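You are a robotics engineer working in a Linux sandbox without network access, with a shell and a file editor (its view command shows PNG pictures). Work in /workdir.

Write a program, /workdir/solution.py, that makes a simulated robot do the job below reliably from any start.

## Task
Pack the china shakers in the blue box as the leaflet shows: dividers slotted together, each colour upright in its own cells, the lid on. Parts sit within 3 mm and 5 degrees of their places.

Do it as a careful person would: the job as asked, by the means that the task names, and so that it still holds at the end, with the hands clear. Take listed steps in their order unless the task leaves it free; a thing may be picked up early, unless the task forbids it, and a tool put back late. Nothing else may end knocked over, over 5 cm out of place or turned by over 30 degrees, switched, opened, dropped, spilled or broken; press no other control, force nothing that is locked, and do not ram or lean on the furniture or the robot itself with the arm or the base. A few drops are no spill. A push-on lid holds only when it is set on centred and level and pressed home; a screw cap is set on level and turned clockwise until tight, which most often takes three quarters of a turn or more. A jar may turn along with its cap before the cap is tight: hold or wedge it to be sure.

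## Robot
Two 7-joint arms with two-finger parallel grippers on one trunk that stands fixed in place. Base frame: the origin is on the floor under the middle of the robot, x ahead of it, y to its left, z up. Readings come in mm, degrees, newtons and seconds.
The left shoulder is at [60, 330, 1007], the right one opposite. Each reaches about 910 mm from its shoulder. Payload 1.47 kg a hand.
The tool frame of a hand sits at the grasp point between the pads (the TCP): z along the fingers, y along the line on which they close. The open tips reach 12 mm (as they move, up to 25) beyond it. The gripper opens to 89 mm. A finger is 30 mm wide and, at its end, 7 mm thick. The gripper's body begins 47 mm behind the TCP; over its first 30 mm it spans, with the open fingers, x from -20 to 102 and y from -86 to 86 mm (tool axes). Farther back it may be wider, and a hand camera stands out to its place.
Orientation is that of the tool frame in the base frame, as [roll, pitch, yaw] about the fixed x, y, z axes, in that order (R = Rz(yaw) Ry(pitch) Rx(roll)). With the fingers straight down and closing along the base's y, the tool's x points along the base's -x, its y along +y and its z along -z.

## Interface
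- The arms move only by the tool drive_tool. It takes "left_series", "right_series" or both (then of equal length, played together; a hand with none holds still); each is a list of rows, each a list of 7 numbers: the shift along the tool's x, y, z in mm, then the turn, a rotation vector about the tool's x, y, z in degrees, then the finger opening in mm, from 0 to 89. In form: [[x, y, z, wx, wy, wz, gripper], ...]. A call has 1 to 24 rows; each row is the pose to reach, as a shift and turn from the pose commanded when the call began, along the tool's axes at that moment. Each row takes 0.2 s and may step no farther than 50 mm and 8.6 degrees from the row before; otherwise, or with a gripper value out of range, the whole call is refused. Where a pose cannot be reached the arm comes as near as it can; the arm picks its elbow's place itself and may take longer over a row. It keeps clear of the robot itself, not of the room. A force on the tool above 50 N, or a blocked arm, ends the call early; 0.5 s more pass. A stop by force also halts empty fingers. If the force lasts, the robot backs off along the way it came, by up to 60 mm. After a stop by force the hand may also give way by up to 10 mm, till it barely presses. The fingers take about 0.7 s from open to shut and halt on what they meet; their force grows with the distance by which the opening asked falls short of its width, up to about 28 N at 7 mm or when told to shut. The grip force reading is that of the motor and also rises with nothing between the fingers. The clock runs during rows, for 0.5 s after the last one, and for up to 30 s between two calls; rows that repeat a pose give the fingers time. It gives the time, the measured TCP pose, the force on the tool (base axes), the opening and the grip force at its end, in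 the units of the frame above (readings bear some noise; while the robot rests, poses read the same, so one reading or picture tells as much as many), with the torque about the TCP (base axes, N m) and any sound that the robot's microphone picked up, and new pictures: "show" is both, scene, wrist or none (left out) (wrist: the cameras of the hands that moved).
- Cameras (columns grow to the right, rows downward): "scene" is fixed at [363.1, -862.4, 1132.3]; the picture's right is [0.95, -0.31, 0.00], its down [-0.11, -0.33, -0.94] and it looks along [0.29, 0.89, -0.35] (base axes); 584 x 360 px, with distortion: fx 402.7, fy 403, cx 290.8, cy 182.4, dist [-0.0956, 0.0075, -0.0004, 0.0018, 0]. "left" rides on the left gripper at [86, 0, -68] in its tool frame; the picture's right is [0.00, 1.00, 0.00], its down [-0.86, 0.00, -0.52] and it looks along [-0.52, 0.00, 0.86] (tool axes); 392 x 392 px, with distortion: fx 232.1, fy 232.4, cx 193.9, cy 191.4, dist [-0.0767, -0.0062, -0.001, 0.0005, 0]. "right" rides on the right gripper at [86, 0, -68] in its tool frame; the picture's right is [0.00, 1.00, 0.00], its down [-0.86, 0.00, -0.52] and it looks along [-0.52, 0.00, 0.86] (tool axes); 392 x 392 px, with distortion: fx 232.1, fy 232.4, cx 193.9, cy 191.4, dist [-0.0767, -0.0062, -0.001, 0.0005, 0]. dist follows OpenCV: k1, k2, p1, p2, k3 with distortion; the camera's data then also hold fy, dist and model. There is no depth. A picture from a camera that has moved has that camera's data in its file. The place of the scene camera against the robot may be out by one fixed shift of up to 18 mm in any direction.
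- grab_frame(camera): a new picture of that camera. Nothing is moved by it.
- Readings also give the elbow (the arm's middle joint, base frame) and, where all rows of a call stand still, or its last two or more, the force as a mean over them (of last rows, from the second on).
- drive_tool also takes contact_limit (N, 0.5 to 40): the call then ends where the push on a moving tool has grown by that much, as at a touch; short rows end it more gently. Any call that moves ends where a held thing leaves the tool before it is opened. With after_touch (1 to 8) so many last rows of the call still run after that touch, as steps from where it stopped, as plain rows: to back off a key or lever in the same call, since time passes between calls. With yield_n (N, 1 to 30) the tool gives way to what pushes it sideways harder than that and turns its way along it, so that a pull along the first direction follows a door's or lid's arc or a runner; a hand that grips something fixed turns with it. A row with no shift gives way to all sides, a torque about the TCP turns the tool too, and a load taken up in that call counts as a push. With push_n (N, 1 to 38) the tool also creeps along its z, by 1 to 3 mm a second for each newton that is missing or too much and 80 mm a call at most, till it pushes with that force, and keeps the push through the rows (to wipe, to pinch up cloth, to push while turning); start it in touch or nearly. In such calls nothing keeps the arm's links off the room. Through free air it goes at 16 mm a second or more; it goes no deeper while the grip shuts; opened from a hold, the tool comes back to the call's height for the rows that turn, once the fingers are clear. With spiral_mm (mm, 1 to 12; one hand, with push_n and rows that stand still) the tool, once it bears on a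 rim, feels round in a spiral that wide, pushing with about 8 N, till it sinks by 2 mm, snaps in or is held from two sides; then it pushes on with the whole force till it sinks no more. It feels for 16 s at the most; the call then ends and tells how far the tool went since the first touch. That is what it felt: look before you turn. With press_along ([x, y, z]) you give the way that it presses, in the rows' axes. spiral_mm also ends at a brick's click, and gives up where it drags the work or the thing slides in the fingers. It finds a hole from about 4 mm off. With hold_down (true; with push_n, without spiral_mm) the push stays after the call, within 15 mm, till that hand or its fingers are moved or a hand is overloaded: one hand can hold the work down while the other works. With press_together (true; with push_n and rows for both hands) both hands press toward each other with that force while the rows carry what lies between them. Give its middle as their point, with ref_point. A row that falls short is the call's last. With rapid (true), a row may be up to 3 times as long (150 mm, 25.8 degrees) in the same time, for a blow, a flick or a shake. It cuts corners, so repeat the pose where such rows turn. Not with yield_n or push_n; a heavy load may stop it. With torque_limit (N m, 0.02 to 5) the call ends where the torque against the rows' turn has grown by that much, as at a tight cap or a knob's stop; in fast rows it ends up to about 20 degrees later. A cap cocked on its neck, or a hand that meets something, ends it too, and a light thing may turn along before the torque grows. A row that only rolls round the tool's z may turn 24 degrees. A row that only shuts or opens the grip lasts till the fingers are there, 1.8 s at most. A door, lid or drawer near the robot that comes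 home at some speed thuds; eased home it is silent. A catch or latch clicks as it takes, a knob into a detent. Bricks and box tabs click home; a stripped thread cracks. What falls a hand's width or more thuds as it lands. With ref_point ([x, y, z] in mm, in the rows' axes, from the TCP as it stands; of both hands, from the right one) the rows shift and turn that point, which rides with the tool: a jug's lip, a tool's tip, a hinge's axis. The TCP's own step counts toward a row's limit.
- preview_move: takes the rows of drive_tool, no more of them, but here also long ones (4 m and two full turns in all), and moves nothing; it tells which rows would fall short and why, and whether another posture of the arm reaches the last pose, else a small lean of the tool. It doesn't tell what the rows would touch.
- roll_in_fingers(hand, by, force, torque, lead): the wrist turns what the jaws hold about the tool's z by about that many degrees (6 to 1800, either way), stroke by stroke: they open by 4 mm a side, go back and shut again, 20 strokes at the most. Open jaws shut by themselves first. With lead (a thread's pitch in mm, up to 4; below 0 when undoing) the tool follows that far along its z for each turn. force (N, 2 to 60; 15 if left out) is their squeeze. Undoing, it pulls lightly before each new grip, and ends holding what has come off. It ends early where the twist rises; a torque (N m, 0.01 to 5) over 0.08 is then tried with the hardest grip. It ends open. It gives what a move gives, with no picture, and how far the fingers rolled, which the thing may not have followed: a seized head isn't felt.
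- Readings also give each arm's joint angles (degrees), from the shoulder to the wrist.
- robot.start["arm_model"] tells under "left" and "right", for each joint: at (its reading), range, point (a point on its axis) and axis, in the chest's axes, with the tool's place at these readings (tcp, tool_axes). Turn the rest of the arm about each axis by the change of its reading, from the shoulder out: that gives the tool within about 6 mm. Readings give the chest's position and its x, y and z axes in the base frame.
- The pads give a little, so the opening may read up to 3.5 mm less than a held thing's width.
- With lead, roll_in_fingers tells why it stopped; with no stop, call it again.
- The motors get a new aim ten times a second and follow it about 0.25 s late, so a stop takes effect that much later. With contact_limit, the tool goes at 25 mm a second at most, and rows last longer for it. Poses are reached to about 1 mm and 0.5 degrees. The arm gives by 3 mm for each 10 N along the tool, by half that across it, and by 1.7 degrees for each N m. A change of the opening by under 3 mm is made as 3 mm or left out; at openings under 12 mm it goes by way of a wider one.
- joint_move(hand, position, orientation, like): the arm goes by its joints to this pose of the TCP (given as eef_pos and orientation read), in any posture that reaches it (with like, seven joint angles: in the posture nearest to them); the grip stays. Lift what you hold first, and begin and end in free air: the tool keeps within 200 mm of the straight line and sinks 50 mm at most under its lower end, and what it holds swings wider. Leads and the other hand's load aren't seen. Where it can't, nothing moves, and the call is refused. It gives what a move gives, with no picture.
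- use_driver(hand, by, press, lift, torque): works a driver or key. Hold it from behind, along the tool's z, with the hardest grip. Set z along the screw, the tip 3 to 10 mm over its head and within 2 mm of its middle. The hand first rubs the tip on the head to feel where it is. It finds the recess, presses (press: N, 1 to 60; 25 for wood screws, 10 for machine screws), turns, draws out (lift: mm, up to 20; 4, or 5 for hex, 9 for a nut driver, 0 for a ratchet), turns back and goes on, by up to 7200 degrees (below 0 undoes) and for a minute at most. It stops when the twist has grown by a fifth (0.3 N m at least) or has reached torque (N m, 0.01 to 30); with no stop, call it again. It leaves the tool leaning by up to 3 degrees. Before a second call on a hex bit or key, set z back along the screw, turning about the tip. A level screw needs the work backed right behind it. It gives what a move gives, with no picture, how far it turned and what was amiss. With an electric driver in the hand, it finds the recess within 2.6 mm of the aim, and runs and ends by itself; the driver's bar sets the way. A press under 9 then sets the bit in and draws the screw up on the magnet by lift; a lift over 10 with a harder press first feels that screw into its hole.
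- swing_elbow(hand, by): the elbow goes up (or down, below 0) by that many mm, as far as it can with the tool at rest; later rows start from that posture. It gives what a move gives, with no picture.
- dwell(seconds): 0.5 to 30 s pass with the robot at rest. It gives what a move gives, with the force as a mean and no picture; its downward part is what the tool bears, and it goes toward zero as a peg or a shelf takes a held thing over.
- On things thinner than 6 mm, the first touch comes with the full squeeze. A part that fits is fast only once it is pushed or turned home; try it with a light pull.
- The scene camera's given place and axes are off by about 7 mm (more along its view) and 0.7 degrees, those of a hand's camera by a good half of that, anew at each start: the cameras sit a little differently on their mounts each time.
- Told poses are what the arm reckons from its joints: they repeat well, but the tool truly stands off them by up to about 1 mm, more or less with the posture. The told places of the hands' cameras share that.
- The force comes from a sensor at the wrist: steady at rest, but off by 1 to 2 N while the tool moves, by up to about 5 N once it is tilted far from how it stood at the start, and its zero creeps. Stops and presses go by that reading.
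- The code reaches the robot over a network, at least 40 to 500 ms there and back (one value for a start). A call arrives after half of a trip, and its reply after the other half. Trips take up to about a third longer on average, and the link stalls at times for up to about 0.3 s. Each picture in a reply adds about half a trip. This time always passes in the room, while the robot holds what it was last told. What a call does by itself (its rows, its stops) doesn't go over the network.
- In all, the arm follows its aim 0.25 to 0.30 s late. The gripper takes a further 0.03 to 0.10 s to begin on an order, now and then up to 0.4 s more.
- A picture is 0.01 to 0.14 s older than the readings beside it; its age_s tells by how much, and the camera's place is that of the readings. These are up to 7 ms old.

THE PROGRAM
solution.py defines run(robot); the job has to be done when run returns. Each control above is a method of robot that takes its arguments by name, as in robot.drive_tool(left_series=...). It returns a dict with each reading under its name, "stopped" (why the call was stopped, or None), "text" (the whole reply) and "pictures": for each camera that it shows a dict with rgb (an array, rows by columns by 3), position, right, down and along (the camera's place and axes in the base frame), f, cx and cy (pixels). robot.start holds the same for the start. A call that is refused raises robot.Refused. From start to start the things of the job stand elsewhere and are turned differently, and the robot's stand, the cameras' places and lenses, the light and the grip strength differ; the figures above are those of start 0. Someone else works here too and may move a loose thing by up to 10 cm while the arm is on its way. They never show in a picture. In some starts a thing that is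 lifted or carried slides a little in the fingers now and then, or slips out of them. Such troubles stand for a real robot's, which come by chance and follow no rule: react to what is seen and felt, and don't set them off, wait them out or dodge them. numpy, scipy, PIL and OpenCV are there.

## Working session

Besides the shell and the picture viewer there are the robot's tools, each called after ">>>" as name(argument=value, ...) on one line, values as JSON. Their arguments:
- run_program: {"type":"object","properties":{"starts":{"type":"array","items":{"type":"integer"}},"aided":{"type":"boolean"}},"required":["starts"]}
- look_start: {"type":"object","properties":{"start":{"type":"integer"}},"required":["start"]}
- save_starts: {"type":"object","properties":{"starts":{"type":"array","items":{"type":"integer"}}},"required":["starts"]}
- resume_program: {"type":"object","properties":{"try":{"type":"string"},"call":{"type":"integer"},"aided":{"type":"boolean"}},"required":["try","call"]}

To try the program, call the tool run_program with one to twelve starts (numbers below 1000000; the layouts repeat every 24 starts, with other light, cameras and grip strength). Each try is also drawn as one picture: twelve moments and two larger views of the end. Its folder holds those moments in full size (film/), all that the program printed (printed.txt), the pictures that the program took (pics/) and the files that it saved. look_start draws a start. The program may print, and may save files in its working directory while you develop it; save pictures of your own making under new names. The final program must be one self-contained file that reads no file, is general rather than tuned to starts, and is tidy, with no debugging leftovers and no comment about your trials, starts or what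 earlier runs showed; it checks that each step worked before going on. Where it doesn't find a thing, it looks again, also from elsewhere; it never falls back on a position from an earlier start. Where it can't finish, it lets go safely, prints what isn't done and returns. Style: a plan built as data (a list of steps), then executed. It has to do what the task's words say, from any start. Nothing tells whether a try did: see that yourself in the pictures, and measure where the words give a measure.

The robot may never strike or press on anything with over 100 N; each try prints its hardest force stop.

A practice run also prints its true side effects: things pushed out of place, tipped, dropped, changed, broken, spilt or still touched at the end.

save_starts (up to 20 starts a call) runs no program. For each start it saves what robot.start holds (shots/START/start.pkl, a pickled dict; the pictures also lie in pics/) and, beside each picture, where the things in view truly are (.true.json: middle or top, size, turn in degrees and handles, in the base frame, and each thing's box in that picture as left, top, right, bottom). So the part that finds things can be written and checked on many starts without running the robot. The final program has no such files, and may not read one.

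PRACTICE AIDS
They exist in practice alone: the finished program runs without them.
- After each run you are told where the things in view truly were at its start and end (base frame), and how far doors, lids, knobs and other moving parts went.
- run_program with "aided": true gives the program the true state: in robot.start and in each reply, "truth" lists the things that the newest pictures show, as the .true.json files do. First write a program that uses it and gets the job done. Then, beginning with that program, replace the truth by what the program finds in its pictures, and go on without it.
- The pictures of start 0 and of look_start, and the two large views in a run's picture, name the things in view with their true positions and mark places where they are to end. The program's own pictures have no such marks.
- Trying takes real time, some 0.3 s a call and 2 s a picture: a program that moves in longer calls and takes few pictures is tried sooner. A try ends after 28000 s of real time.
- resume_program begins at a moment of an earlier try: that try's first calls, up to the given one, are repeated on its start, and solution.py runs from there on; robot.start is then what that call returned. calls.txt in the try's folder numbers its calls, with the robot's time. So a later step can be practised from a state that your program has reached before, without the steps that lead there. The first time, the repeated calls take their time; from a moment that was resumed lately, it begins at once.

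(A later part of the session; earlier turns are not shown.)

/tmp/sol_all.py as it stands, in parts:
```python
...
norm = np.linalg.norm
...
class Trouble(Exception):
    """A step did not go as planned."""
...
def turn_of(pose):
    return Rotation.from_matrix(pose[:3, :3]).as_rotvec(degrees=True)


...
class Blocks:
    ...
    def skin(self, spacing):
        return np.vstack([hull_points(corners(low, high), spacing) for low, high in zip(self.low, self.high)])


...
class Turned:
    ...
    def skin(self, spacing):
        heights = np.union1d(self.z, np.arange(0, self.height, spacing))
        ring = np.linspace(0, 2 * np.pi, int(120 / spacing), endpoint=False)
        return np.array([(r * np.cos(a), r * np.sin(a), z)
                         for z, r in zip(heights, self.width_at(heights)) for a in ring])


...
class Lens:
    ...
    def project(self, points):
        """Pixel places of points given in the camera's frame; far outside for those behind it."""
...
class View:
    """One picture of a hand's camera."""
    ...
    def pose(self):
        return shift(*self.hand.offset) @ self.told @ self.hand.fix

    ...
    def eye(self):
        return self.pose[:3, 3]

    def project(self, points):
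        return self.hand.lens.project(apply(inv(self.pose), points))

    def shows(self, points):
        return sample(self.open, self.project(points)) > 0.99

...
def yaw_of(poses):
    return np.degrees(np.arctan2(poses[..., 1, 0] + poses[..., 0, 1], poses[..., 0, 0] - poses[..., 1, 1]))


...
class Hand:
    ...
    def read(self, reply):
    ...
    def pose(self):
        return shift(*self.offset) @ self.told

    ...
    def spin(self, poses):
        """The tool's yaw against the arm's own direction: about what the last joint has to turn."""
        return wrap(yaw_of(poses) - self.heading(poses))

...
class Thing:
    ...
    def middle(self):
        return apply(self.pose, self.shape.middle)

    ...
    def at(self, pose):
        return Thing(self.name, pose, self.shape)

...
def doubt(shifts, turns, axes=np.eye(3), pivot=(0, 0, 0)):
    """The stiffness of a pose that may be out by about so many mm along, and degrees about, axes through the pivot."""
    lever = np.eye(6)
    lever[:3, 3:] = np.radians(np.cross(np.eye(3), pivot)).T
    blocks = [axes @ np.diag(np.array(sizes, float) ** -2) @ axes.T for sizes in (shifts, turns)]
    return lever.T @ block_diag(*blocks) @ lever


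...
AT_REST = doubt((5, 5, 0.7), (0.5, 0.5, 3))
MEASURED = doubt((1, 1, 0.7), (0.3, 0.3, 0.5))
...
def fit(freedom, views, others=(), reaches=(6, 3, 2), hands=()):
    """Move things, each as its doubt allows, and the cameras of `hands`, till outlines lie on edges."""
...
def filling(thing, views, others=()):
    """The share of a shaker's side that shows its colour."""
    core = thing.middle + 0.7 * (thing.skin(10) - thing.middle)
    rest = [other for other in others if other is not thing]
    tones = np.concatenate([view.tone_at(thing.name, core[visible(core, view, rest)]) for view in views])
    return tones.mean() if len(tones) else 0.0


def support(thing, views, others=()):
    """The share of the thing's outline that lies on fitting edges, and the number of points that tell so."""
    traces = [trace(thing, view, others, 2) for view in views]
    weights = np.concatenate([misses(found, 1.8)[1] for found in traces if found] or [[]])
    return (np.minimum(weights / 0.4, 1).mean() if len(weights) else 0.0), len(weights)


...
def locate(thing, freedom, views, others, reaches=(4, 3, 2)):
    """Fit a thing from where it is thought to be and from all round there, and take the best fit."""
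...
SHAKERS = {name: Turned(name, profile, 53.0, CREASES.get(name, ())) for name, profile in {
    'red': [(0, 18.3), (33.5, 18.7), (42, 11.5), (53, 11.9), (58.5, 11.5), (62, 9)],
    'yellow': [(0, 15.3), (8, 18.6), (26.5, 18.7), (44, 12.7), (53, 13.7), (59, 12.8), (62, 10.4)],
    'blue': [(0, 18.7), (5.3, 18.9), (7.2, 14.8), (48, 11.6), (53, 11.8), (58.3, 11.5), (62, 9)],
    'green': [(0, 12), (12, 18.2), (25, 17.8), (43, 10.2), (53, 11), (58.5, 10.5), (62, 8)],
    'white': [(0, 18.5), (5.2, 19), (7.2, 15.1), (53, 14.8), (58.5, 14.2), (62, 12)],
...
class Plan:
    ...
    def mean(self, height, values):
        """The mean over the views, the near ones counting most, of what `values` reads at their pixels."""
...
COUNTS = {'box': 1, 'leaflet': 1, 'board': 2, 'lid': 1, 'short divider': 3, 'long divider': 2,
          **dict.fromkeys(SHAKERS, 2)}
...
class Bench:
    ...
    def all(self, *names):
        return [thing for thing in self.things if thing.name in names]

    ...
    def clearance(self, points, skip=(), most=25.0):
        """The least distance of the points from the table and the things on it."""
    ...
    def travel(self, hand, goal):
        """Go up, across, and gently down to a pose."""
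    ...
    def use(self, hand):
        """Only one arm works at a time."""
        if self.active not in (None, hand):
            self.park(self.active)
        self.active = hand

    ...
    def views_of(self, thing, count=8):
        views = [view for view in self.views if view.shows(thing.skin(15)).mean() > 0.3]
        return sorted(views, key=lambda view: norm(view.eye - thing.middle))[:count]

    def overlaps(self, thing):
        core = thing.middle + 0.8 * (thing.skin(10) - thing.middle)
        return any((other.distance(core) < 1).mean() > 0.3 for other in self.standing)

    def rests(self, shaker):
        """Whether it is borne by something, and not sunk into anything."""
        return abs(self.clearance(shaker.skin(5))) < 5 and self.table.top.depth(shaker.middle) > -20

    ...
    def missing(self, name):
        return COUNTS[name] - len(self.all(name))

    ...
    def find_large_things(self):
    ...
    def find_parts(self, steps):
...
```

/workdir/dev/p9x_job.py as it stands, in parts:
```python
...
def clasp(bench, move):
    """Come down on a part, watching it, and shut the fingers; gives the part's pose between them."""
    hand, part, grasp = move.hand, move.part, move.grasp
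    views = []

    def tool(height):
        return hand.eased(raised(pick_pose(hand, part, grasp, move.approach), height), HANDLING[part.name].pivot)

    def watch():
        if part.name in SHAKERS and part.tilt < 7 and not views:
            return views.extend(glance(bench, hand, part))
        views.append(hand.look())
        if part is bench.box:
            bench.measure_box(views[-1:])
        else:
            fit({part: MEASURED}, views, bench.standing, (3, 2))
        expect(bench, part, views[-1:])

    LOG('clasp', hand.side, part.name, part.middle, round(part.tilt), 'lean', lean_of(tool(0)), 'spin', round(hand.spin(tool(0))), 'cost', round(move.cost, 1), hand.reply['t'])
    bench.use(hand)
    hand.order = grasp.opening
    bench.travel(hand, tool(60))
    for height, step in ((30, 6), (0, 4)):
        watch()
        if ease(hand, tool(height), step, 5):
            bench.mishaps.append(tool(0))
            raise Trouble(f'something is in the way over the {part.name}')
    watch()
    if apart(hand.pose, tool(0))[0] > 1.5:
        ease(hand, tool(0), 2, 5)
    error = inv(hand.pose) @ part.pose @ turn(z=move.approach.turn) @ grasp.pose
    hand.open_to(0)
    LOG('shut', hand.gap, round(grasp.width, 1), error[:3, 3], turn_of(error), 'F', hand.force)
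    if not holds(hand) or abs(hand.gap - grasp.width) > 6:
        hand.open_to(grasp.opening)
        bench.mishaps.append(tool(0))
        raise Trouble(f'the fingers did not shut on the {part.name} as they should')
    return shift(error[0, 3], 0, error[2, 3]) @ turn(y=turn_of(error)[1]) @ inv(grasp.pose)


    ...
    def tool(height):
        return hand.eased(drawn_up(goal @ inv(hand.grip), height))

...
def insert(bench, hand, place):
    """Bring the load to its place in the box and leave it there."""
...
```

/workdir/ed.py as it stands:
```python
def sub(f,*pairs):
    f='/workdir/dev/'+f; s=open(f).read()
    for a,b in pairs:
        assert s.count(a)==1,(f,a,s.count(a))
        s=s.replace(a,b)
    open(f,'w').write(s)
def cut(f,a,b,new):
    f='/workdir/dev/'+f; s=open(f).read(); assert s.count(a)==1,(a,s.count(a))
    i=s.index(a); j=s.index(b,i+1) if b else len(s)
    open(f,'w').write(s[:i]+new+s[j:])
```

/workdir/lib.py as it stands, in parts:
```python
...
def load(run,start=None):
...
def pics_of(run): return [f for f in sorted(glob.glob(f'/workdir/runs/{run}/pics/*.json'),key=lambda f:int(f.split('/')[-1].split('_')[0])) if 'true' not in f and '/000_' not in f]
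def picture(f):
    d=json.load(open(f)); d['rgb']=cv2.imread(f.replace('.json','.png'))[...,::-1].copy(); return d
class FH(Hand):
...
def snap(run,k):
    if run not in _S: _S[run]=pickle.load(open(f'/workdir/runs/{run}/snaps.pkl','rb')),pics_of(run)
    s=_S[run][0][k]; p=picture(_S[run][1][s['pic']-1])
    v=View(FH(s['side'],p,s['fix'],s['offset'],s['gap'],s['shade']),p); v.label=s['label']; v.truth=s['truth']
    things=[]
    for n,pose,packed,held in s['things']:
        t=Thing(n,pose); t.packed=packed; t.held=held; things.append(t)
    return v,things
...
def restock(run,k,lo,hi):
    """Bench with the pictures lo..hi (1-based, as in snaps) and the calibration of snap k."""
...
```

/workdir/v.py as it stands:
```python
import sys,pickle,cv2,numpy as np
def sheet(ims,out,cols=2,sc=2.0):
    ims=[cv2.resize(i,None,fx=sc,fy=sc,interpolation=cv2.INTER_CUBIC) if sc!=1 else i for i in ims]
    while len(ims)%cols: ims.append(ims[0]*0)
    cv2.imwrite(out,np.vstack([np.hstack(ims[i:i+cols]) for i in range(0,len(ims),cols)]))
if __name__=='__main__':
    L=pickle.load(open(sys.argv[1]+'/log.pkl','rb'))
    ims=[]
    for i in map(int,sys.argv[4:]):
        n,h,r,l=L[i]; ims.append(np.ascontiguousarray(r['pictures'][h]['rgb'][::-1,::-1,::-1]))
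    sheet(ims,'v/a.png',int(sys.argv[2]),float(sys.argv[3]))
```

```bash
cd /workdir; export OMP_NUM_THREADS=1 OPENBLAS_NUM_THREADS=1; python3 - <<'E'
from ed import sub
sub('p9x_job.py',("""    bench.use(hand)
    hand.order = grasp.opening
    bench.travel(hand, tool(60))
""","""    bench.mishaps.append(tool(0))
    bench.use(hand)
    hand.order = grasp.opening
    bench.travel(hand, tool(60))
"""),("""            bench.mishaps.append(tool(0))
            raise Trouble(f'something is in the way""","""            raise Trouble(f'something is in the way"""),
("""        bench.mishaps.append(tool(0))
        raise Trouble(f'the fingers did not shut on the {part.name} as they should')
""","""        raise Trouble(f'the fingers did not shut on the {part.name} as they should')
    bench.mishaps.pop()
"""),
('''    """Come down on a part, watching it, and shut the fingers; gives the part's pose between them."""
''','''    """Come down on a part, watching it, and shut the fingers; gives the part's pose between them.
    Till that has worked it counts as a mishap, so that another grasp is chosen the next time."""
'''))
E
cat > /tmp/w1.py <<'E'
import sys,re; sys.path.insert(0,'/workdir')
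import lib
from lib import *
R={}
for run in sys.argv[1:]:
    L=open(f'/workdir/runs/{run}/dbg.txt').read().split('\n')
    for i,l in enumerate(L):
        m=re.match(r'clasp \w+ (red|yellow|blue|green|white|black) \[(.*?)\] (\d+)',l)
        if not m: continue
        name=m.group(1); ks=[]
        for a in L[i+1:]:
            if a.startswith('#') and ' see ' in a: ks.append(int(a.split()[0][1:]))
            elif not a.startswith(('ease','#')): break
        if not ks: continue
        mid=np.array([float(x) for x in m.group(2).split()]); views=[]; out=[]
        for k in ks:
            v,th=snap(run,k); views.append(v)
            if k==ks[0]:
                t=min([t for t in th if t.name==name],key=lambda t:norm(t.middle-mid)); others=th
                locate(t,AT_REST if t.tilt<7 else MEASURED,views,others)
            else: fit({t:MEASURED},views,others,(3,2))
            out.append((round(support(t,[v],others)[0],2),round(float(filling(t,[v],others)),2)))
        R.setdefault(name,[]).append(min(o[0] for o in out))
        if min(o[0] for o in out)<.55: print(run,ks[0],name,m.group(3),out,flush=True)
print({k:np.percentile(v,[0,10,50]).round(2).tolist() for k,v in R.items()})
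E
(python3 /tmp/w1.py 022_start56 022_start60 022_start69 022_start51 022_start54 022_start57 022_start63 > /tmp/o1.txt 2>&1 & python3 /tmp/w1.py 021_start28 021_start29 021_start30 021_start31 021_start32 021_start34 021_start61 020_start24 020_start60 020_start62 020_start68 > /tmp/o2.txt 2>&1; wait); cat /tmp/o1.txt /tmp/o2.txt | sed 's/np.float64//g'
```

```text
022_start56 124 red 0 [((0.11), 0.0)]
022_start51 7 blue 15 [((0.24), 0.0)]
022_start57 222 black 0 [((0.76), 0.91), ((0.16), 0.0)]
{'green': [0.76, 0.76, 0.78], 'black': [0.16, 0.6, 0.71], 'red': [0.11, 0.63, 0.7], 'yellow': [0.56, 0.62, 0.74], 'blue': [0.24, 0.7, 0.79], 'white': [0.76, 0.78, 0.83]}
021_start28 204 red 0 [((0.82), 1.0), ((0.13), 0.0)]
021_start30 111 blue 0 [((0.92), 0.67), ((0.2), 0.04)]
020_start24 14 black 96 [((0.8), 0.81), ((0.59), 0.64), ((0.48), 0.76)]
020_start24 236 black 0 [((0.27), 0.19)]
020_start60 22 blue 96 [((0.81), 0.8), ((0.9), 0.89), (0.0, 0.0)]
020_start62 215 black 0 [((0.17), 0.0)]
{'blue': [0.0, 0.69, 0.8], 'yellow': [0.6, 0.63, 0.8], 'green': [0.59, 0.72, 0.8], 'black': [0.17, 0.66, 0.82], 'white': [0.73, 0.78, 0.85], 'red': [0.13, 0.65, 0.76]}
```

```bash
cd /workdir; grep -n "stock\|TROUBLE\|relay\|SLIP\|SOUND" runs/022_start54/dbg.txt | cut -c1-150 | head -40; grep -n -B8 -A6 "yellow': 1" runs/022_start54/dbg.txt | cut -c1-150 | head -50
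```

```text
2:stock 22 20 {} 94.4
5:relay blue (array([580., 220., 740.]), 0)
18:relay black (array([593.4, -455.4, 762.6]), 97)
22:TROUBLE the black is not where it should be
23:stock 22 13 {'yellow': 1} 306.2
24:stock 9 15 {'yellow': 1} 352.1
25:stock 3 18 {'yellow': 1} 391.1
28:relay black (array([670.9, -420. , 761.1]), 95)
32:TROUBLE the black is not where it should be
33:stock 22 13 {} 532.2
36:relay black (array([613.3, -435.4, 761.3]), 96)
41:TROUBLE the black is not where it should be
42:stock 22 13 {} 669.4
45:relay black (array([613.3, -435.4, 761.2]), 96)
50:TROUBLE the black is not where it should be
51:stock 22 13 {} 806.6
54:relay black (array([613.3, -435.4, 761.2]), 96)
59:TROUBLE the black is not where it should be
60:stock 22 13 {} 944.3
63:relay black (array([613.3, -435.4, 761.6]), 96)
68:TROUBLE the black is not where it should be
69:stock 22 13 {} 1076.5
72:relay black (array([593.3, -455.4, 761.2]), 96)
77:TROUBLE the black is not where it should be
78:stock 22 13 {} 1214.0
15-#6 see blue [579.7 220.1 770.9] 0 0.91 143 true[2.3 -1.1 0.1] t0
16-box_way [710.2 88.1 740.1 -99.] [646.2 40.1 740.1 -99.] []
17-#7 see black [559.3 -433.1 758.4] 97 0.76 362 
18-relay black (array([593.4, -455.4, 762.6]), 97)
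19-clasp right black [559.3 -433.1 758.4] 97 lean [-0. 2.4] spin -78 cost 26.9 204.1
20-#8 see black [557.9 -434.2 758.4] 97 0.36 145 
21-#9 see black [557.8 -435.7 758.2] 97 0.29 145 
22-TROUBLE the black is not where it should be
23:stock 22 13 {'yellow': 1} 306.2
24:stock 9 15 {'yellow': 1} 352.1
25:stock 3 18 {'yellow': 1} 391.1
26-box_way [709.8 87.4 738.5 -99.1] [645.8 39.4 738.5 -99.1] []
27-#10 see black [558.6 -433.3 757.9] 95 0.66 362 
28-relay black (array([670.9, -420. , 761.1]), 95)
29-clasp right black [558.6 -433.3 757.9] 95 lean [-0. 0.4] spin 102 cost 26.1 435.9
30-#11 see black [557.9 -431. 757.6] 95 0.5 123 
31-#12 see black [557.9 -430.5 757.3] 95 0.31 117 
```

```bash
cd /workdir; export OMP_NUM_THREADS=1 OPENBLAS_NUM_THREADS=1; cat > /tmp/y1.py <<'E'
import sys,re; sys.path.insert(0,'/workdir')
import lib
from lib import *
run='022_start54'
S=pickle.load(open(f'/workdir/runs/{run}/snaps.pkl','rb'))
lo=S[9]['pic']+1
ys=[Thing(n,p) for n,p,_,_ in S[9]['things'] if n=='yellow']; print([(y.middle,round(y.tilt)) for y in ys],[Thing(n,p).middle for n,p,_,_ in S[10]['things'] if n=='yellow'])
for n in (13,18):
    b=restock(run,9,lo,lo+n-1); b.find_large_things(); 
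    orig=b.confirm
    def conf(guesses,*a):
        gs=[g for g in guesses if g.name=='yellow']; before=list(b.standing); g0=[(g.middle.copy(),g.tilt) for g in gs]
        orig(guesses,*a)
        for g,o in zip(gs,g0):
            vs=b.views_of(g)
            if vs:
                s,c=support(g,vs,before); keep=b.things; b.things=list(before); print(o[0],round(o[1]),'->',g.middle,round(g.tilt),round(s,2),c,round(filling(g,vs,before),2),b.rests(g),b.overlaps(g),round(b.clearance(g.skin(5)),1)); b.things=keep
    b.confirm=conf; b.find_parts([]); print({k:b.missing(k) for k in COUNTS if b.missing(k)},[(t.name,t.pose[2,3].round(1)) for t in b.all('board','box')])
E
python3 /tmp/y1.py
```

```text
[(array([ 637.97, -222.38,  779.03]), 0), (array([ 869.62, -259.51,  770.4 ]), 0)] [array([ 636.23, -221.94,  772.83])]
[ 636. -222.  779.] 0 -> [ 636.3  -221.35  773.42] 2 0.81 1069 1.0 True False -4.0
[ 636.   -218.    774.36] 20 -> [ 636.29 -221.33  773.41] 2 0.81 1073 1.0 True False -4.0
[ 864. -258.  771.] 0 -> [ 867.37 -259.68  763.7 ] 1 0.76 911 0.98 False False -7.7
[ 868.   -258.    774.36] 20 -> [ 867.54 -259.63  763.64] 2 0.75 909 0.98 False False -7.8
{'short divider': 1, 'yellow': 1} [('box', np.float64(736.4)), ('board', np.float64(738.9)), ('board', np.float64(740.3))]
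[ 636. -222.  779.] 0 -> [ 636.12 -221.59  772.89] 1 0.8 1226 1.0 True False -3.8
[ 636.   -218.    774.36] 20 -> [ 636.07 -221.58  772.91] 1 0.81 1226 1.0 True False -3.9
[ 864. -258.  771.] 0 -> [ 867.08 -259.98  763.91] 1 0.77 1240 0.98 False False -7.3
[ 868.   -258.    774.36] 20 -> [ 867.09 -259.96  763.94] 1 0.77 1240 0.98 False False -7.3
{'yellow': 1} [('box', np.float64(736.5)), ('board', np.float64(738.4)), ('board', np.float64(740.5))]
```

```bash
cd /workdir; export OMP_NUM_THREADS=1 OPENBLAS_NUM_THREADS=1; head -2 runs/022_start54/dbg.txt; cat > /tmp/y2.py <<'E'
import sys,re; sys.path.insert(0,'/workdir')
import lib
from lib import *
run='022_start54'
S=pickle.load(open(f'/workdir/runs/{run}/snaps.pkl','rb'))
print({s['side']:np.r_[s['offset'],s['fix'][:3,3],turn_of(s['fix'])] for s in S})
for lo,n in ((1,18),(S[9]['pic']+1,18)):
    b=restock(run,9,lo,lo+n-1); print(lo)
    for y in [Thing(n,p) for n,p,_,_ in S[9]['things'] if n in('yellow',)]:
        print(y.middle)
        for v in b.views_of(y):
            g=y.at(y.pose); fit({g:doubt((20,20,.01),(.01,.01,1))},[v],(),(6,4,3,2)); print('  ',b.views.index(v),v.hand.side,(v.eye-y.middle).round(),round(float(v.hand.spin(v.tool))),(g.middle-y.middle).round(1),round(support(g,[v])[0],2),v.project(y.middle).round())
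E
python3 /tmp/y2.py; grep -h "yellow" runs/022_start54/../022_start54/printed.txt | head -3; python3 - <<'E'
import json,glob
for f in glob.glob('/workdir/shots/6/pics/*scene*.true.json'):
    d=json.load(open(f)); d=d if isinstance(d,list) else d.get('things',d)
    print([(t['name'],t['centre']) for t in d if 'yellow' in t['name'] or 'box' in t['name']])
E
```

```text
calib [8.2 9.1 8.8 9.8 9.9 10.] [-0.6 0.5 1.8 3.4 -5. -1.1 -0.1 0.2 -0.2] [0.6 -0.5 -0.1 2.8 -4.8 2.2 -0.2 -0. 0.2]
stock 22 20 {} 94.4
{'right': array([ 0.58, -0.53, -0.09,  2.8 , -4.83,  2.23, -0.23, -0.03,  0.21])}
1
[ 637.97 -222.38  779.03]
   4 right [ 52.  23. 341.] 0 [0.2 0.6 0. ] 0.94 [201. 182.]
   7 left [-135.  126.  298.] -100 [ 6.5 -0.4  0. ] 0.81 [206.  33.]
   9 right [ -36. -195.  305.] -100 [ 0.5 -0.7 -0. ] 0.87 [262. 190.]
   10 right [ 10. 151. 341.] 0 [-0.3  0.6 -0. ] 0.86 [282. 193.]
   3 right [ 144. -111.  339.] 0 [ 0.7  0.7 -0. ] 0.85 [123. 239.]
   16 right [ 89. 323. 250.] 0 [-0.7 -0.9  0. ] 0.85 [350. 315.]
   15 right [-38. 358. 226.] 100 [-1.2 -1.1 -0. ] 0.84 [ 12. 290.]
   1 left [ 79. 260. 344.] 0 [-2.2  7.7 -0. ] 0.77 [372. 126.]
[ 869.62 -259.51  770.4 ]
   3 right [-87. -74. 348.] 0 [-0.   0.6 -0. ] 0.81 [141.  83.]
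   4 right [-180.   60.  350.] 0 [0.5 0.3 0. ] 0.82 [262.  27.]
   9 right [-267. -158.  313.] -100 [ 0.3 -0.4 -0. ] 0.88 [131. 166.]
   10 right [-221.  188.  350.] 0 [ 0.2 -0.3 -0. ] 0.84 [368.  62.]
   7 left [-367.  163.  306.] -100 [ 8.4 -1.7 -0. ] 0.8 [129. 115.]
   14 left [-196.  461.  237.] 99 [-8.4 -2.6 -0. ] 0.7 [299. 282.]
33
[ 637.97 -222.38  779.03]
   12 right [-125.  -18.  296.] 100 [-3.3  2.3 -0. ] 0.85 [138.  26.]
   13 right [-46.  96. 313.] 100 [-3.5  1.2  0. ] 0.87 [179. 136.]
   0 right [ 52.  23. 340.] 0 [-0.3  1.2 -0. ] 0.94 [201. 183.]
   5 right [ -21. -195.  312.] -100 [-2.1 -4.2 -0. ] 0.86 [219. 192.]
   6 right [ 165. -111.  323.] 0 [ 0.6 -2.  -0. ] 0.81 [124. 194.]
   17 right [ 145. -110.  340.] 0 [ 1.5 -1.1 -0. ] 0.83 [125. 239.]
   7 right [-199.  159.  295.] 100 [-5.7  6.2 -0. ] 0.84 [125. 203.]
   8 right [ 83. 183. 341.] 0 [-0.4  3.1 -0. ] 0.78 [278. 242.]
[ 869.62 -259.51  770.4 ]
   6 right [-67. -74. 331.] 0 [-4.7 -2.2 -0. ] 0.73 [134.  21.]
   17 right [-87. -73. 349.] 0 [-3.4 -1.3 -0. ] 0.8 [143.  83.]
   0 right [-180.   60.  349.] 0 [-4.8  1.7 -0. ] 0.83 [261.  29.]
   5 right [-253. -158.  321.] -100 [-8.1 -4.5 -0. ] 0.88 [ 82. 185.]
   8 right [-148.  220.  350.] 0 [-4.8  3.2 -0. ] 0.83 [365. 117.]
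   13 right [-278.  134.  322.] 100 [-8.8  1.7 -0. ] 0.84 [294. 198.]
   12 right [-357.   19.  305.] 100 [-9.6  3.8 -0. ] 0.85 [256.  78.]
   7 right [-431.  196.  304.] 100 [-14.3   7.7  -0. ] 0.88 [202. 227.]
Not done: long divider, long divider, short divider, short divider, short divider, yellow, yellow, red, red, blue, blue, green, green, white, white, black, black, lid
[('blue shaker box', [711.0, 89.0, 763.0]), ('yellow china shaker', [869.0, -259.0, 771.0]), ('yellow china shaker', [638.0, -222.0, 779.0])]
```

```bash
cd /workdir; export OMP_NUM_THREADS=1 OPENBLAS_NUM_THREADS=1; cat > /tmp/y3.py <<'E'
import sys,re; sys.path.insert(0,'/workdir')
from lib import *
P=pics_of('022_start54')
for k in (4,32,3,49): print(P[k].split('/')[-1],json.load(open(P[k])))
a,b=[cv2.imread(P[k].replace('.json','.png')) for k in (4,32)]
g=[cv2.cvtColor(x,cv2.COLOR_BGR2GRAY) for x in (a,b)]
cv2.imwrite('v/a.png',cv2.resize(np.hstack([a,b,np.dstack([g[0],g[1],g[1]])]),None,fx=1.3,fy=1.3))
E
python3 /tmp/y3.py; sed -n 75,100p runs/022_start54/calls.txt | cut -c1-150
```

```text
020_right.json {'position': [684.4, -197.2, 1123.3], 'right': [0.213, -0.977, 0.0005], 'down': [-0.9578, -0.2087, 0.1975], 'along': [-0.1929, -0.0424, -0.9803], 'f': 232.1, 'cx': 193.9, 'cy': 191.4, 'fy': 232.4, 'dist': [-0.0767, -0.0062, -0.001, 0.0005, 0], 'model': 'radial', 'age_s': 0.045}
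112_right.json {'position': [684.3, -196.7, 1122.7], 'right': [0.2059, -0.9785, 0.0048], 'down': [-0.9609, -0.2012, 0.1901], 'along': [-0.185, -0.0437, -0.9817], 'f': 232.1, 'cx': 193.9, 'cy': 191.4, 'fy': 232.4, 'dist': [-0.0767, -0.0062, -0.001, 0.0005, 0], 'model': 'radial', 'age_s': 0.034}
018_right.json {'position': [777.3, -330.5, 1121.6], 'right': [-0.0038, -1.0, 0.0021], 'down': [-0.9805, 0.0043, 0.1961], 'along': [-0.1962, -0.0013, -0.9805], 'f': 232.1, 'cx': 193.9, 'cy': 191.4, 'fy': 232.4, 'dist': [-0.0767, -0.0062, -0.001, 0.0005, 0], 'model': 'radial', 'age_s': 0.029}
166_right.json {'position': [778.1, -328.8, 1122.2], 'right': [0.0045, -1.0, -0.0013], 'down': [-0.981, -0.0047, 0.1941], 'along': [-0.1941, 0.0005, -0.981], 'f': 232.1, 'cx': 193.9, 'cy': 191.4, 'fy': 232.4, 'dist': [-0.0767, -0.0062, -0.001, 0.0005, 0], 'model': 'radial', 'age_s': 0.027}
75 198.6 s grab_frame
76 202.5 s drive_tool
77 204.1 s swing_elbow
78 204.3 s grab_frame
79 222.3 s drive_tool
80 223.4 s drive_tool
81 225.2 s drive_tool
82 225.5 s grab_frame
83 227.8 s drive_tool
84 228.1 s grab_frame
85 229.3 s drive_tool
86 231.3 s drive_tool
87 235.7 s drive_tool
88 235.9 s grab_frame
89 238.7 s drive_tool
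90 239.8 s swing_elbow
91 240.1 s grab_frame
92 243.8 s drive_tool
93 245.0 s swing_elbow
94 247.1 s drive_tool
95 247.4 s grab_frame
96 252.2 s drive_tool
97 252.4 s grab_frame
98 256.8 s drive_tool
99 257.1 s grab_frame
100 259.8 s drive_tool
```

View /workdir/v/a.png

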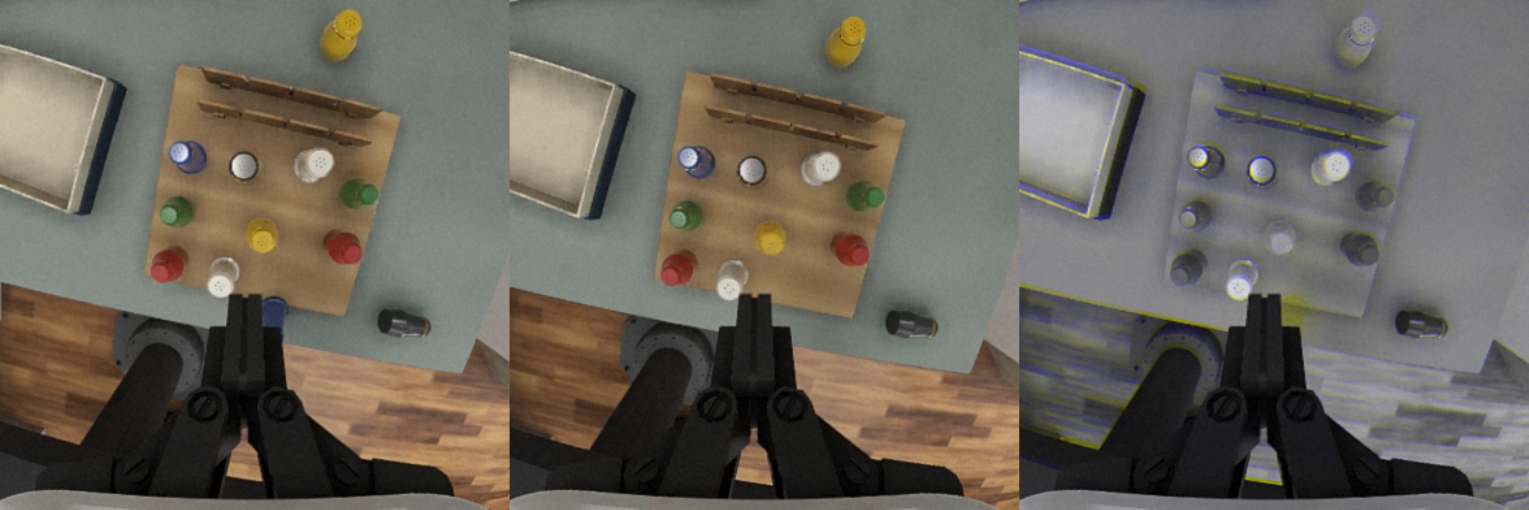

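```bash
cd /workdir; export OMP_NUM_THREADS=1 OPENBLAS_NUM_THREADS=1; cat > /tmp/y4.py <<'E'
import sys,re; sys.path.insert(0,'/workdir')
from lib import *
for run in sys.argv[1:]:
    S=pickle.load(open(f'/workdir/runs/{run}/snaps.pkl','rb')); L=open(f'/workdir/runs/{run}/dbg.txt').read().split('\n'); new=False; out=[]
    for l in L:
        if l.startswith('stock'): new=True
        if l.startswith('#') and new:
            new=False; k=int(l.split()[0][1:]); th=[Thing(n,p) for n,p,pk,_ in S[k]['things'] if not pk]
            z=[t.pose[2,3]-740 for t in th if t.name in SHAKERS and t.tilt<7 and t.middle[1]<0]; z=np.array([x-8*(x>4) if not 0 else x for x in z])
            zz=[round(t.pose[2,3]-740,1) for t in th if t.name in SHAKERS and t.tilt<7]
            if zz: out.append(f'{k}:[{min(zz):.1f} {np.median(zz):.1f} {max(zz):.1f}]')
    print(run,' '.join(out))
E
python3 /tmp/y4.py 022_start54 022_start60 022_start69 022_start51 022_start56 022_start57 022_start63 021_start28 021_start30 020_start24 020_start60 020_start62; sed -n 100,125p runs/022_start54/calls.txt | cut -c1-100 | tr '\n' ';'; ls runs/022_start54; ls runs/022_start54/pics | sed -n 60,110p | tr '\n' ' '
```

```text
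022_start54 0:[-0.6 8.2 9.3] 10:[-0.2 2.2 2.7] 13:[-0.6 6.2 8.3] 17:[-0.8 7.2 8.9] 21:[-0.9 7.2 8.1] 25:[-1.3 7.0 7.9] 29:[-0.5 7.5 9.2]
022_start60 0:[-1.1 8.2 8.7] 12:[-0.5 7.9 9.0] 17:[-1.3 7.8 8.4] 22:[-1.2 8.1 8.8] 27:[-1.0 7.8 8.6] 32:[-0.6 7.9 8.9] 37:[-1.0 8.1 9.0]
022_start69 0:[-0.3 8.2 8.8] 10:[-0.3 7.9 9.1] 14:[-0.9 7.9 8.8] 18:[-1.0 7.7 8.8] 22:[-0.5 7.6 8.6] 26:[-0.9 7.6 8.7] 30:[-0.3 7.8 9.0]
022_start51 0:[-0.5 8.4 9.1] 8:[-0.6 8.6 9.5] 12:[-0.7 8.2 9.0] 16:[-0.6 8.6 9.6] 20:[-0.5 8.3 9.0] 21:[-0.4 8.6 9.1] 25:[-0.3 8.7 9.5]
022_start56 0:[-1.1 7.8 8.3] 15:[-1.6 7.7 8.5] 19:[-1.0 7.9 8.5] 22:[-1.9 7.6 8.3] 25:[-1.8 7.8 8.5] 28:[-1.8 7.8 8.5] 125:[-0.7 7.5 8.1] 160:[-1.8 7.4 8.6]
022_start57 0:[7.9 8.6 9.6] 224:[9.6 9.6 9.6]
022_start63 0:[-0.2 8.3 9.4] 104:[-0.3 7.9 8.9]
021_start28 0:[-0.9 8.1 9.0] 206:[7.0 7.0 7.0]
021_start30 0:[0.5 8.2 9.4] 113:[-0.1 8.1 8.9] 185:[0.0 7.4 9.3] 220:[0.0 7.6 9.1]
020_start24 0:[0.9 8.6 9.9] 237:[7.5 7.5 7.5]
020_start60 0:[-0.9 8.2 9.0] 39:[-1.2 7.8 9.3] 70:[-0.4 7.8 8.8] 75:[-0.7 8.1 9.4] 128:[-0.8 7.6 8.6] 131:[-1.0 7.5 9.1] 134:[-1.1 7.5 8.4] 137:[-0.7 7.8 9.2]
020_start62 0:[-0.3 8.2 9.6] 11:[-0.5 8.3 9.1] 216:[8.0 8.0 8.0]
100 259.8 s drive_tool;101 261.0 s swing_elbow;102 264.6 s drive_tool;103 264.9 s grab_frame;104 269.2 s drive_tool;105 270.9 s swing_elbow;106 271.2 s grab_frame;107 276.4 s drive_tool;108 277.6 s swing_elbow;109 277.8 s grab_frame;110 282.2 s drive_tool;111 283.4 s swing_elbow;112 283.6 s grab_frame;113 286.8 s drive_tool;114 288.0 s swing_elbow;115 292.2 s drive_tool;116 292.4 s grab_frame;117 297.6 s drive_tool;118 297.9 s grab_frame;119 301.6 s drive_tool;120 301.9 s grab_frame;121 306.2 s drive_tool;122 311.0 s drive_tool;123 311.3 s grab_frame;124 343.4 s drive_tool;125 343.6 s grab_frame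;calls.txt
dbg.txt
film
film.png
pics
printed.txt
snaps.pkl
solution.py
090_right.png 094_right.json 094_right.png 096_right.json 096_right.png 100_right.json 100_right.png 105_right.json 105_right.png 107_right.json 107_right.png 112_right.json 112_right.png 115_right.json 115_right.png 119_left.json 119_left.png 122_left.json 122_left.png 124_left.json 124_left.png 128_right.json 128_right.png 132_right.json 132_right.png 135_right.json 135_right.png 138_right.json 138_right.png 143_left.json 143_left.png 145_left.json 145_left.png 148_left.json 148_left.png 151_right.json 151_right.png 154_right.json 154_right.png 158_left.json 158_left.png 161_left.json 161_left.png 163_left.json 163_left.png 166_right.json 166_right.png 169_right.json 169_right.png 171_right.json 171_right.png 
```

```bash
cd /workdir; export OMP_NUM_THREADS=1 OPENBLAS_NUM_THREADS=1; cat > /tmp/y5.py <<'E'
import sys,re; sys.path.insert(0,'/workdir')
import lib
from lib import *
run=sys.argv[1]
S=pickle.load(open(f'/workdir/runs/{run}/snaps.pkl','rb')); P=pics_of(run)
s=S[int(sys.argv[2])]; th=[Thing(n,p) for n,p,_,_ in s['things']]; ref=[t for t in th if t.name in SHAKERS and t.tilt<7 or t.name=='box']
for f in P[:int(sys.argv[3])]:
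    if 'right' not in f.split('/')[-1]: continue
    p=picture(f); h=FH('right',p,s['fix'],s['offset'],0.0,s['shade']); v=View(h,p)
    if v.eye[2]<950: continue
    seen=[t.at(t.pose) for t in ref if v.shows(t.middle[None])[0]]
    if len(seen)<5: continue
    lib.CAMERA=block_diag(doubt((.001,)*3,(.001,)*3),np.eye(3)/100**2); h.fix=np.eye(4); v.told=v.told@s['fix']; h.offset=s['offset'].copy(); v.gap=5
    fit({t:np.eye(6)*1e6 for t in seen},[v],(),(8,5,3,2),[h])
    print(f.split('/')[-1][:3],v.eye.round(),round(float(yaw_of(v.tool))),(h.offset-s['offset']).round(1),len(seen),round(np.mean([support(t,[v])[0] for t in seen]),2))
E
python3 /tmp/y5.py 022_start54 7 110 | paste - - | cut -c1-170
```

```text
018 [ 782. -335. 1119.] 0 [-0.3 -0.8  0.8] 9 0.9	020 [ 689. -200. 1120.] 12 [-0.4 -0.3  0.3] 11 0.88
036 [ 602. -417. 1085.] -100 [-0.6 -0.   1.1] 11 0.87	039 [ 649.  -71. 1121.] 24 [ 0.1 -0.1  0.3] 11 0.91
056 [ 601.  136. 1005.] 133 [ 0.6  0.6 -0.5] 7 0.87	058 [ 727.  100. 1028.] 33 [ 0.1 -0.6 -0.8] 8 0.81
064 [ 500. -343.  968.] -82 [-0.6 -1.4  1.5] 10 0.86	069 [ 484. -191.  972.] 98 [ 0.1 -0.8  1.4] 6 0.9
112 [ 691. -200. 1125.] 12 [ 1.3 -0.7  5.4] 11 0.87	115 [ 649.   94. 1126.] 36 [1.7 0.8 5.7] 9 0.88
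128 [ 619. -417. 1097.] -100 [2.1 0.4 6.3] 8 0.87	132 [ 806. -333. 1109.] 0 [ 3.1 -0.1  7.1] 10 0.86
135 [ 441.  -66. 1081.] 124 [ 1.7 -2.7  6.8] 10 0.89	138 [ 723.  -39. 1126.] 24 [1.8 0.6 6.2] 11 0.89
151 [ 514. -244. 1082.] 100 [ 0.6 -2.8  6.7] 6 0.88	154 [ 594. -125. 1098.] 112 [2.7 1.  5.9] 10 0.92
166 [ 784. -333. 1125.] 0 [ 1.1 -0.5  6.1] 9 0.88	185 [ 692. -200. 1126.] 12 [ 1.7 -0.6  6.1] 11 0.87
188 [ 649.   93. 1126.] 36 [1.9 0.9 5.9] 9 0.88	201 [ 617. -419. 1093.] -100 [0.5 0.1 0.7] 8 0.86
203 [ 805. -334. 1102.] 0 [0.8 0.1 1.4] 10 0.86	206 [ 437.  -66. 1075.] 124 [-0.3 -1.6  1.1] 10 0.89
208 [ 722.  -39. 1121.] 24 [0.  0.1 0.1] 11 0.9	220 [ 513. -242. 1074.] 100 [-1.7 -0.8  0.6] 5 0.88
239 [ 689. -201. 1122.] 12 [-0.2 -0.4  0.4] 11 0.87	241 [ 647.   92. 1121.] 36 [ 0.2 -0.6 -0.2] 9 0.89
251 [ 617. -417. 1094.] -100 [0.6 0.5 1. ] 8 0.86	254 [ 805. -334. 1102.] 0 [ 0.7 -0.1  1.6] 10 0.87
256 [ 437.  -66. 1076.] 124 [-0.3 -1.8  1.3] 10 0.89	258 [ 722.  -39. 1120.] 24 [-0.   0.4  0.2] 11 0.9
271 [ 511. -241. 1074.] 100 [-1.5 -1.1  0.6] 6 0.88	289 [ 689. -200. 1121.] 12 [-0.1 -0.4  0.3] 11 0.87
292 [ 646.   92. 1120.] 36 [-0.  -0.3 -0.4] 9 0.89	302 [ 617. -416. 1093.] -100 [0.5 0.5 1.1] 8 0.86
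304 [ 805. -332. 1103.] 0 [1.  0.4 1.9] 10 0.87	306 [ 439.  -65. 1077.] 124 [-0.1 -2.3  1.8] 10 0.9
308 [ 722.  -39. 1121.] 24 [-0.4  0.6  0.3] 11 0.88	322 [ 512. -242. 1076.] 100 [-1.3 -1.2  1. ] 6 0.87
```

```bash
cd /workdir; export OMP_NUM_THREADS=1 OPENBLAS_NUM_THREADS=1; sed "s/'right'/'left'/g; s/^for f in P/s=dict(s,fix=shift(3.4,-5,-1.1)@turn(-.1,.2,-.2),offset=np.array([-.6,.5,1.8]))\nfor f in P/; s/len(seen)<5/len(seen)<1/" /tmp/y5.py > /tmp/y6.py; python3 /tmp/y6.py 022_start54 7 80 | paste - - | cut -c1-170; sed -n 60,92p runs/022_start54/calls.txt | cut -c1-100 | tr '\n' ';'; echo; sed -n 1,36p runs/022_start54/dbg.txt | cut -c1-150; ls runs/022_start54/pics | grep json | sed -n 20,65p | tr '\n' ' '
```

```text
008 [ 703.  327. 1125.] 0 [0.  0.  0.4] 2 0.5	011 [ 719.   33. 1125.] -24 [ 0.1 -0.2  0.3] 9 0.76
014 [ 573.  537. 1092.] 112 [-1.1  3.1  2.5] 2 0.46	024 [ 784.  480. 1099.] 12 [-5.4 -1.7 -4.6] 1 0.13
027 [ 766.  177. 1125.] -12 [-0.2  0.   0.2] 1 0.81	030 [ 497.  -98. 1075.] -136 [-0.6  0.4 -0. ] 10 0.86
032 [ 476.  151. 1075.] -112 [-1.2  0.  -0.1] 2 0.6	046 [ 604.   29. 1006.] -120 [ 0.1 -0.1  0.2] 2 0.5
048 [ 744.   75. 1032.] -20 [0.1 0.1 0.1] 5 0.72	051 [ 677.  206. 1008.] 80 [ 0.2 -0.1 -0. ] 3 0.56
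119 [ 689.  464. 1125.] 12 [-0.5  3.8  2.9] 1 0.89	122 [ 612.  242. 1093.] -100 [-1.9  1.3 -2. ] 1 0.99
124 [ 806.  328. 1106.] 0 [0.5 1.1 1.3] 2 0.87	143 [ 480.  519. 1082.] 112 [-3.5  5.5  5.1] 2 0.87
145 [ 767.  177. 1125.] -12 [-0.2 -0.2  0.1] 1 0.83	158 [ 702.  327. 1125.] 1 [-0.3  1.2  1.9] 2 0.87
161 [ 770.  481. 1127.] 12 [0.7 4.2 3. ] 1 0.92	163 [ 719.   32. 1123.] -24 [ 0.2 -0.   0.9] 9 0.84
194 [ 691.  465. 1126.] 12 [-0.3  4.2  3.1] 1 0.89	196 [ 612.  242. 1092.] -100 [-1.8  1.  -1.5] 1 1.0
198 [ 806.  327. 1105.] 0 [0.3 1.  1.2] 2 0.86	211 [ 478.  518. 1083.] 112 [-3.6  6.   5.7] 2 0.88
213 [ 766.  176. 1124.] -12 [-0.2 -0.1  0.4] 2 0.86	244 [ 690.  467. 1127.] 13 [-0.3  4.2  3.7] 1 0.93
246 [ 612.  241. 1092.] -100 [-1.7  1.2 -1.4] 1 1.0	248 [ 807.  327. 1105.] 0 [0.2 1.3 1.4] 2 0.87
60 162.7 s drive_tool;61 162.9 s grab_frame;62 167.4 s drive_tool;63 172.4 s drive_tool;64 175.6 s drive_tool;65 175.8 s grab_frame;66 179.1 s drive_tool;67 182.8 s drive_tool;68 184.0 s drive_tool;69 186.2 s drive_tool;70 186.4 s grab_frame;71 192.7 s drive_tool;72 194.1 s swing_elbow;73 194.3 s grab_frame;74 198.3 s drive_tool;75 198.6 s grab_frame;76 202.5 s drive_tool;77 204.1 s swing_elbow;78 204.3 s grab_frame;79 222.3 s drive_tool;80 223.4 s drive_tool;81 225.2 s drive_tool;82 225.5 s grab_frame;83 227.8 s drive_tool;84 228.1 s grab_frame;85 229.3 s drive_tool;86 231.3 s drive_tool;87 235.7 s drive_tool;88 235.9 s grab_frame;89 238.7 s drive_tool;90 239.8 s swing_elbow;91 240.1 s grab_frame;92 243.8 s drive_tool;
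calib [8.2 9.1 8.8 9.8 9.9 10.] [-0.6 0.5 1.8 3.4 -5. -1.1 -0.1 0.2 -0.2] [0.6 -0.5 -0.1 2.8 -4.8 2.2 -0.2 -0. 0.2]
stock 22 20 {} 94.4
box_way [710.2 88.1 740.1 -99.] [646.2 40.1 740.1 -99.] []
#0 see blue [533.9 -259.3 775.] 18 0.95 422 true[0.1 -0.7 -0.] t18
relay blue (array([580., 220., 740.]), 0)
clasp right blue [533.9 -259.3 775.] 18 lean [14.4 11.8] spin 99 cost 14.7 150.3
#1 see blue [534.1 -257.6 774.7] 18 0.95 142 true[-0.1 -2.4 0.3] t18
#2 see blue [534.2 -257.5 774.4] 18 0.88 136 true[-0.2 -2.5 0.6] t18
#3 see blue [534.5 -257.4 774.1] 18 0.81 140 true[-0.5 -2.6 0.9] t18
shut 23.7 23.6 [0.6 -0.2 0.7] [-0. -0.3 -0.3] F [-0.3 -0.3 0.4]
#4 grip blue [0.1 -0. -0.5] [-0. -0. -0.] 0.9 true[-0.1 -2.5 0.6] t18
inland [519.3 -261.7] [545.3 -246.7]
#5 grip blue [0.1 -0.1 -0.5] [-0. 0. -0.] 0.91 true[1.9 -1.4 -0.8] t1
ease row 15 (right hand): F changed by as muc [0. 0.5 15.4] 0.3 F [0.2 -0.2 0.3] gap 23.7
#6 see blue [579.7 220.1 770.9] 0 0.91 143 true[2.3 -1.1 0.1] t0
box_way [710.2 88.1 740.1 -99.] [646.2 40.1 740.1 -99.] []
#7 see black [559.3 -433.1 758.4] 97 0.76 362 
relay black (array([593.4, -455.4, 762.6]), 97)
clasp right black [559.3 -433.1 758.4] 97 lean [-0. 2.4] spin -78 cost 26.9 204.1
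#8 see black [557.9 -434.2 758.4] 97 0.36 145 
#9 see black [557.8 -435.7 758.2] 97 0.29 145 
TROUBLE the black is not where it should be
stock 22 13 {'yellow': 1} 306.2
stock 9 15 {'yellow': 1} 352.1
stock 3 18 {'yellow': 1} 391.1
box_way [709.8 87.4 738.5 -99.1] [645.8 39.4 738.5 -99.1] []
#10 see black [558.6 -433.3 757.9] 95 0.66 362 
relay black (array([670.9, -420. , 761.1]), 95)
clasp right black [558.6 -433.3 757.9] 95 lean [-0. 0.4] spin 102 cost 26.1 435.9
#11 see black [557.9 -431. 757.6] 95 0.5 123 
#12 see black [557.9 -430.5 757.3] 95 0.31 117 
TROUBLE the black is not where it should be
stock 22 13 {} 532.2
box_way [710.3 88. 739.7 -99.] [646.3 40. 739.7 -99.] []
#13 see black [560.4 -433.8 758.1] 96 0.94 362 
relay black (array([613.3, -435.4, 761.3]), 96)
058_right.json 061_right.json 064_right.json 066_right.json 069_right.json 071_right.json 073_right.json 076_right.json 079_right.json 084_right.json 090_right.json 094_right.json 096_right.json 100_right.json 105_right.json 107_right.json 112_right.json 115_right.json 119_left.json 122_left.json 124_left.json 128_right.json 132_right.json 135_right.json 138_right.json 143_left.json 145_left.json 148_left.json 151_right.json 154_right.json 158_left.json 161_left.json 163_left.json 166_right.json 169_right.json 171_right.json 173_right.json 179_right.json 181_right.json 185_right.json 188_right.json 194_left.json 196_left.json 198_left.json 201_right.json 203_right.json 
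```

```bash
cd /workdir; for r in runs/01[6-9]* runs/02*; do grep "^touched" $r/dbg.txt | awk -v r=$r '{if ($2>2.5||$2<-2.5) printf "%s ", $2} END {print "| " NR, r}' | grep -v "^|"; done; grep -h "^touched" runs/01[6-9]*/dbg.txt runs/02*/dbg.txt | wc -l; grep -n "" runs/022_start54/calls.txt | sed -n '1,4p;92,135p' | cut -d: -f2 | tr '\n' ';'; for k in 094 096 100 105 107 112 115; do python3 -c "
import json; d=json.load(open('runs/022_start54/pics/${k}_right.json')); print('$k',d['position'],d['along'],d['age_s'])"; done
```

```text
-2.84 | 16 runs/016_start61
-3.8 3.02 -3.43 | 18 runs/016_start63
3.76 | 18 runs/017_start67
3.61 | 19 runs/017_start74
3.2 | 18 runs/018_start65
2.56 | 18 runs/018_start66
5.29 -2.63 | 18 runs/019_start25
-3.23 | 21 runs/019_start33
2.74 | 18 runs/020_start26
6.1 | 15 runs/020_start60
4.36 2.87 | 20 runs/020_start62
-9.6 | 20 runs/021_start29
4.73 4.31 2.82 | 20 runs/021_start30
3.96 | 18 runs/021_start31
-2.93 -2.6 | 18 runs/021_start32
3.01 -2.66 2.8 2.51 | 22 runs/021_start61
4.96 14.29 -2.98 4.42 | 21 runs/022_start56
3.16 2.69 2.6 | 18 runs/022_start57
15.84 14.26 15.74 15.75 8.92 9.29 16.42 16.37 7.61 -2.57 2.55 | 27 runs/022_start63
524
1 4.8 s joint_move;2 6.4 s drive_tool;3 10.2 s joint_move;4 11.7 s drive_tool;92 243.8 s drive_tool;93 245.0 s swing_elbow;94 247.1 s drive_tool;95 247.4 s grab_frame;96 252.2 s drive_tool;97 252.4 s grab_frame;98 256.8 s drive_tool;99 257.1 s grab_frame;100 259.8 s drive_tool;101 261.0 s swing_elbow;102 264.6 s drive_tool;103 264.9 s grab_frame;104 269.2 s drive_tool;105 270.9 s swing_elbow;106 271.2 s grab_frame;107 276.4 s drive_tool;108 277.6 s swing_elbow;109 277.8 s grab_frame;110 282.2 s drive_tool;111 283.4 s swing_elbow;112 283.6 s grab_frame;113 286.8 s drive_tool;114 288.0 s swing_elbow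;115 292.2 s drive_tool;116 292.4 s grab_frame;117 297.6 s drive_tool;118 297.9 s grab_frame;119 301.6 s drive_tool;120 301.9 s grab_frame;121 306.2 s drive_tool;122 311.0 s drive_tool;123 311.3 s grab_frame;124 343.4 s drive_tool;125 343.6 s grab_frame;126 348.7 s drive_tool;127 350.0 s swing_elbow;128 352.1 s drive_tool;129 352.4 s grab_frame;130 384.5 s drive_tool;131 384.8 s grab_frame;132 387.8 s drive_tool;133 388.1 s grab_frame;134 391.1 s drive_tool;135 393.6 s drive_tool;094 [502.7, -497.1, 955.2] [0.2787, 0.4683, -0.8385] 0.021
096 [587.1, -440.5, 970.7] [-0.3176, 0.0714, -0.9455] 0.024
100 [532.4, -353.8, 956.6] [0.0701, -0.5407, -0.8383] 0.027
105 [559.4, -516.6, 897.3] [-0.0079, 0.5535, -0.8327] 0.042
107 [558.3, -518.1, 867.2] [-0.0079, 0.5537, -0.8327] 0.049
112 [684.3, -196.7, 1122.7] [-0.185, -0.0437, -0.9817] 0.034
115 [641.2, 93.0, 1123.9] [-0.1603, -0.1147, -0.9804] 0.024
```

```bash
cd /workdir; grep -n grab_frame runs/022_start54/calls.txt | sed -n '5p;30,35p;53,62p' | tr '\n' ';'; cat > solution.py <<'E'
import numpy as np
def run(robot):
    s=robot.start
    print({k:v for k,v in s.items() if k not in('pictures','arm_model','truth','text')})
    r=robot.dwell(seconds=1); print(r['text'])
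    p=robot.grab_frame(camera='right')['pictures']['right']; print({k:v for k,v in p.items() if k!='rgb'})
    robot.grab_frame(camera='scene')
E
```

```text
15:15 32.7 s grab_frame;78:78 204.3 s grab_frame;82:82 225.5 s grab_frame;84:84 228.1 s grab_frame;88:88 235.9 s grab_frame;91:91 240.1 s grab_frame;95:95 247.4 s grab_frame;142:142 436.1 s grab_frame;147:147 454.8 s grab_frame;149:149 457.4 s grab_frame;153:153 464.3 s grab_frame;156:156 468.4 s grab_frame;161:161 477.1 s grab_frame;163:163 482.1 s grab_frame;165:165 486.7 s grab_frame;168:168 494.1 s grab_frame;170:170 498.7 s grab_frame;
```

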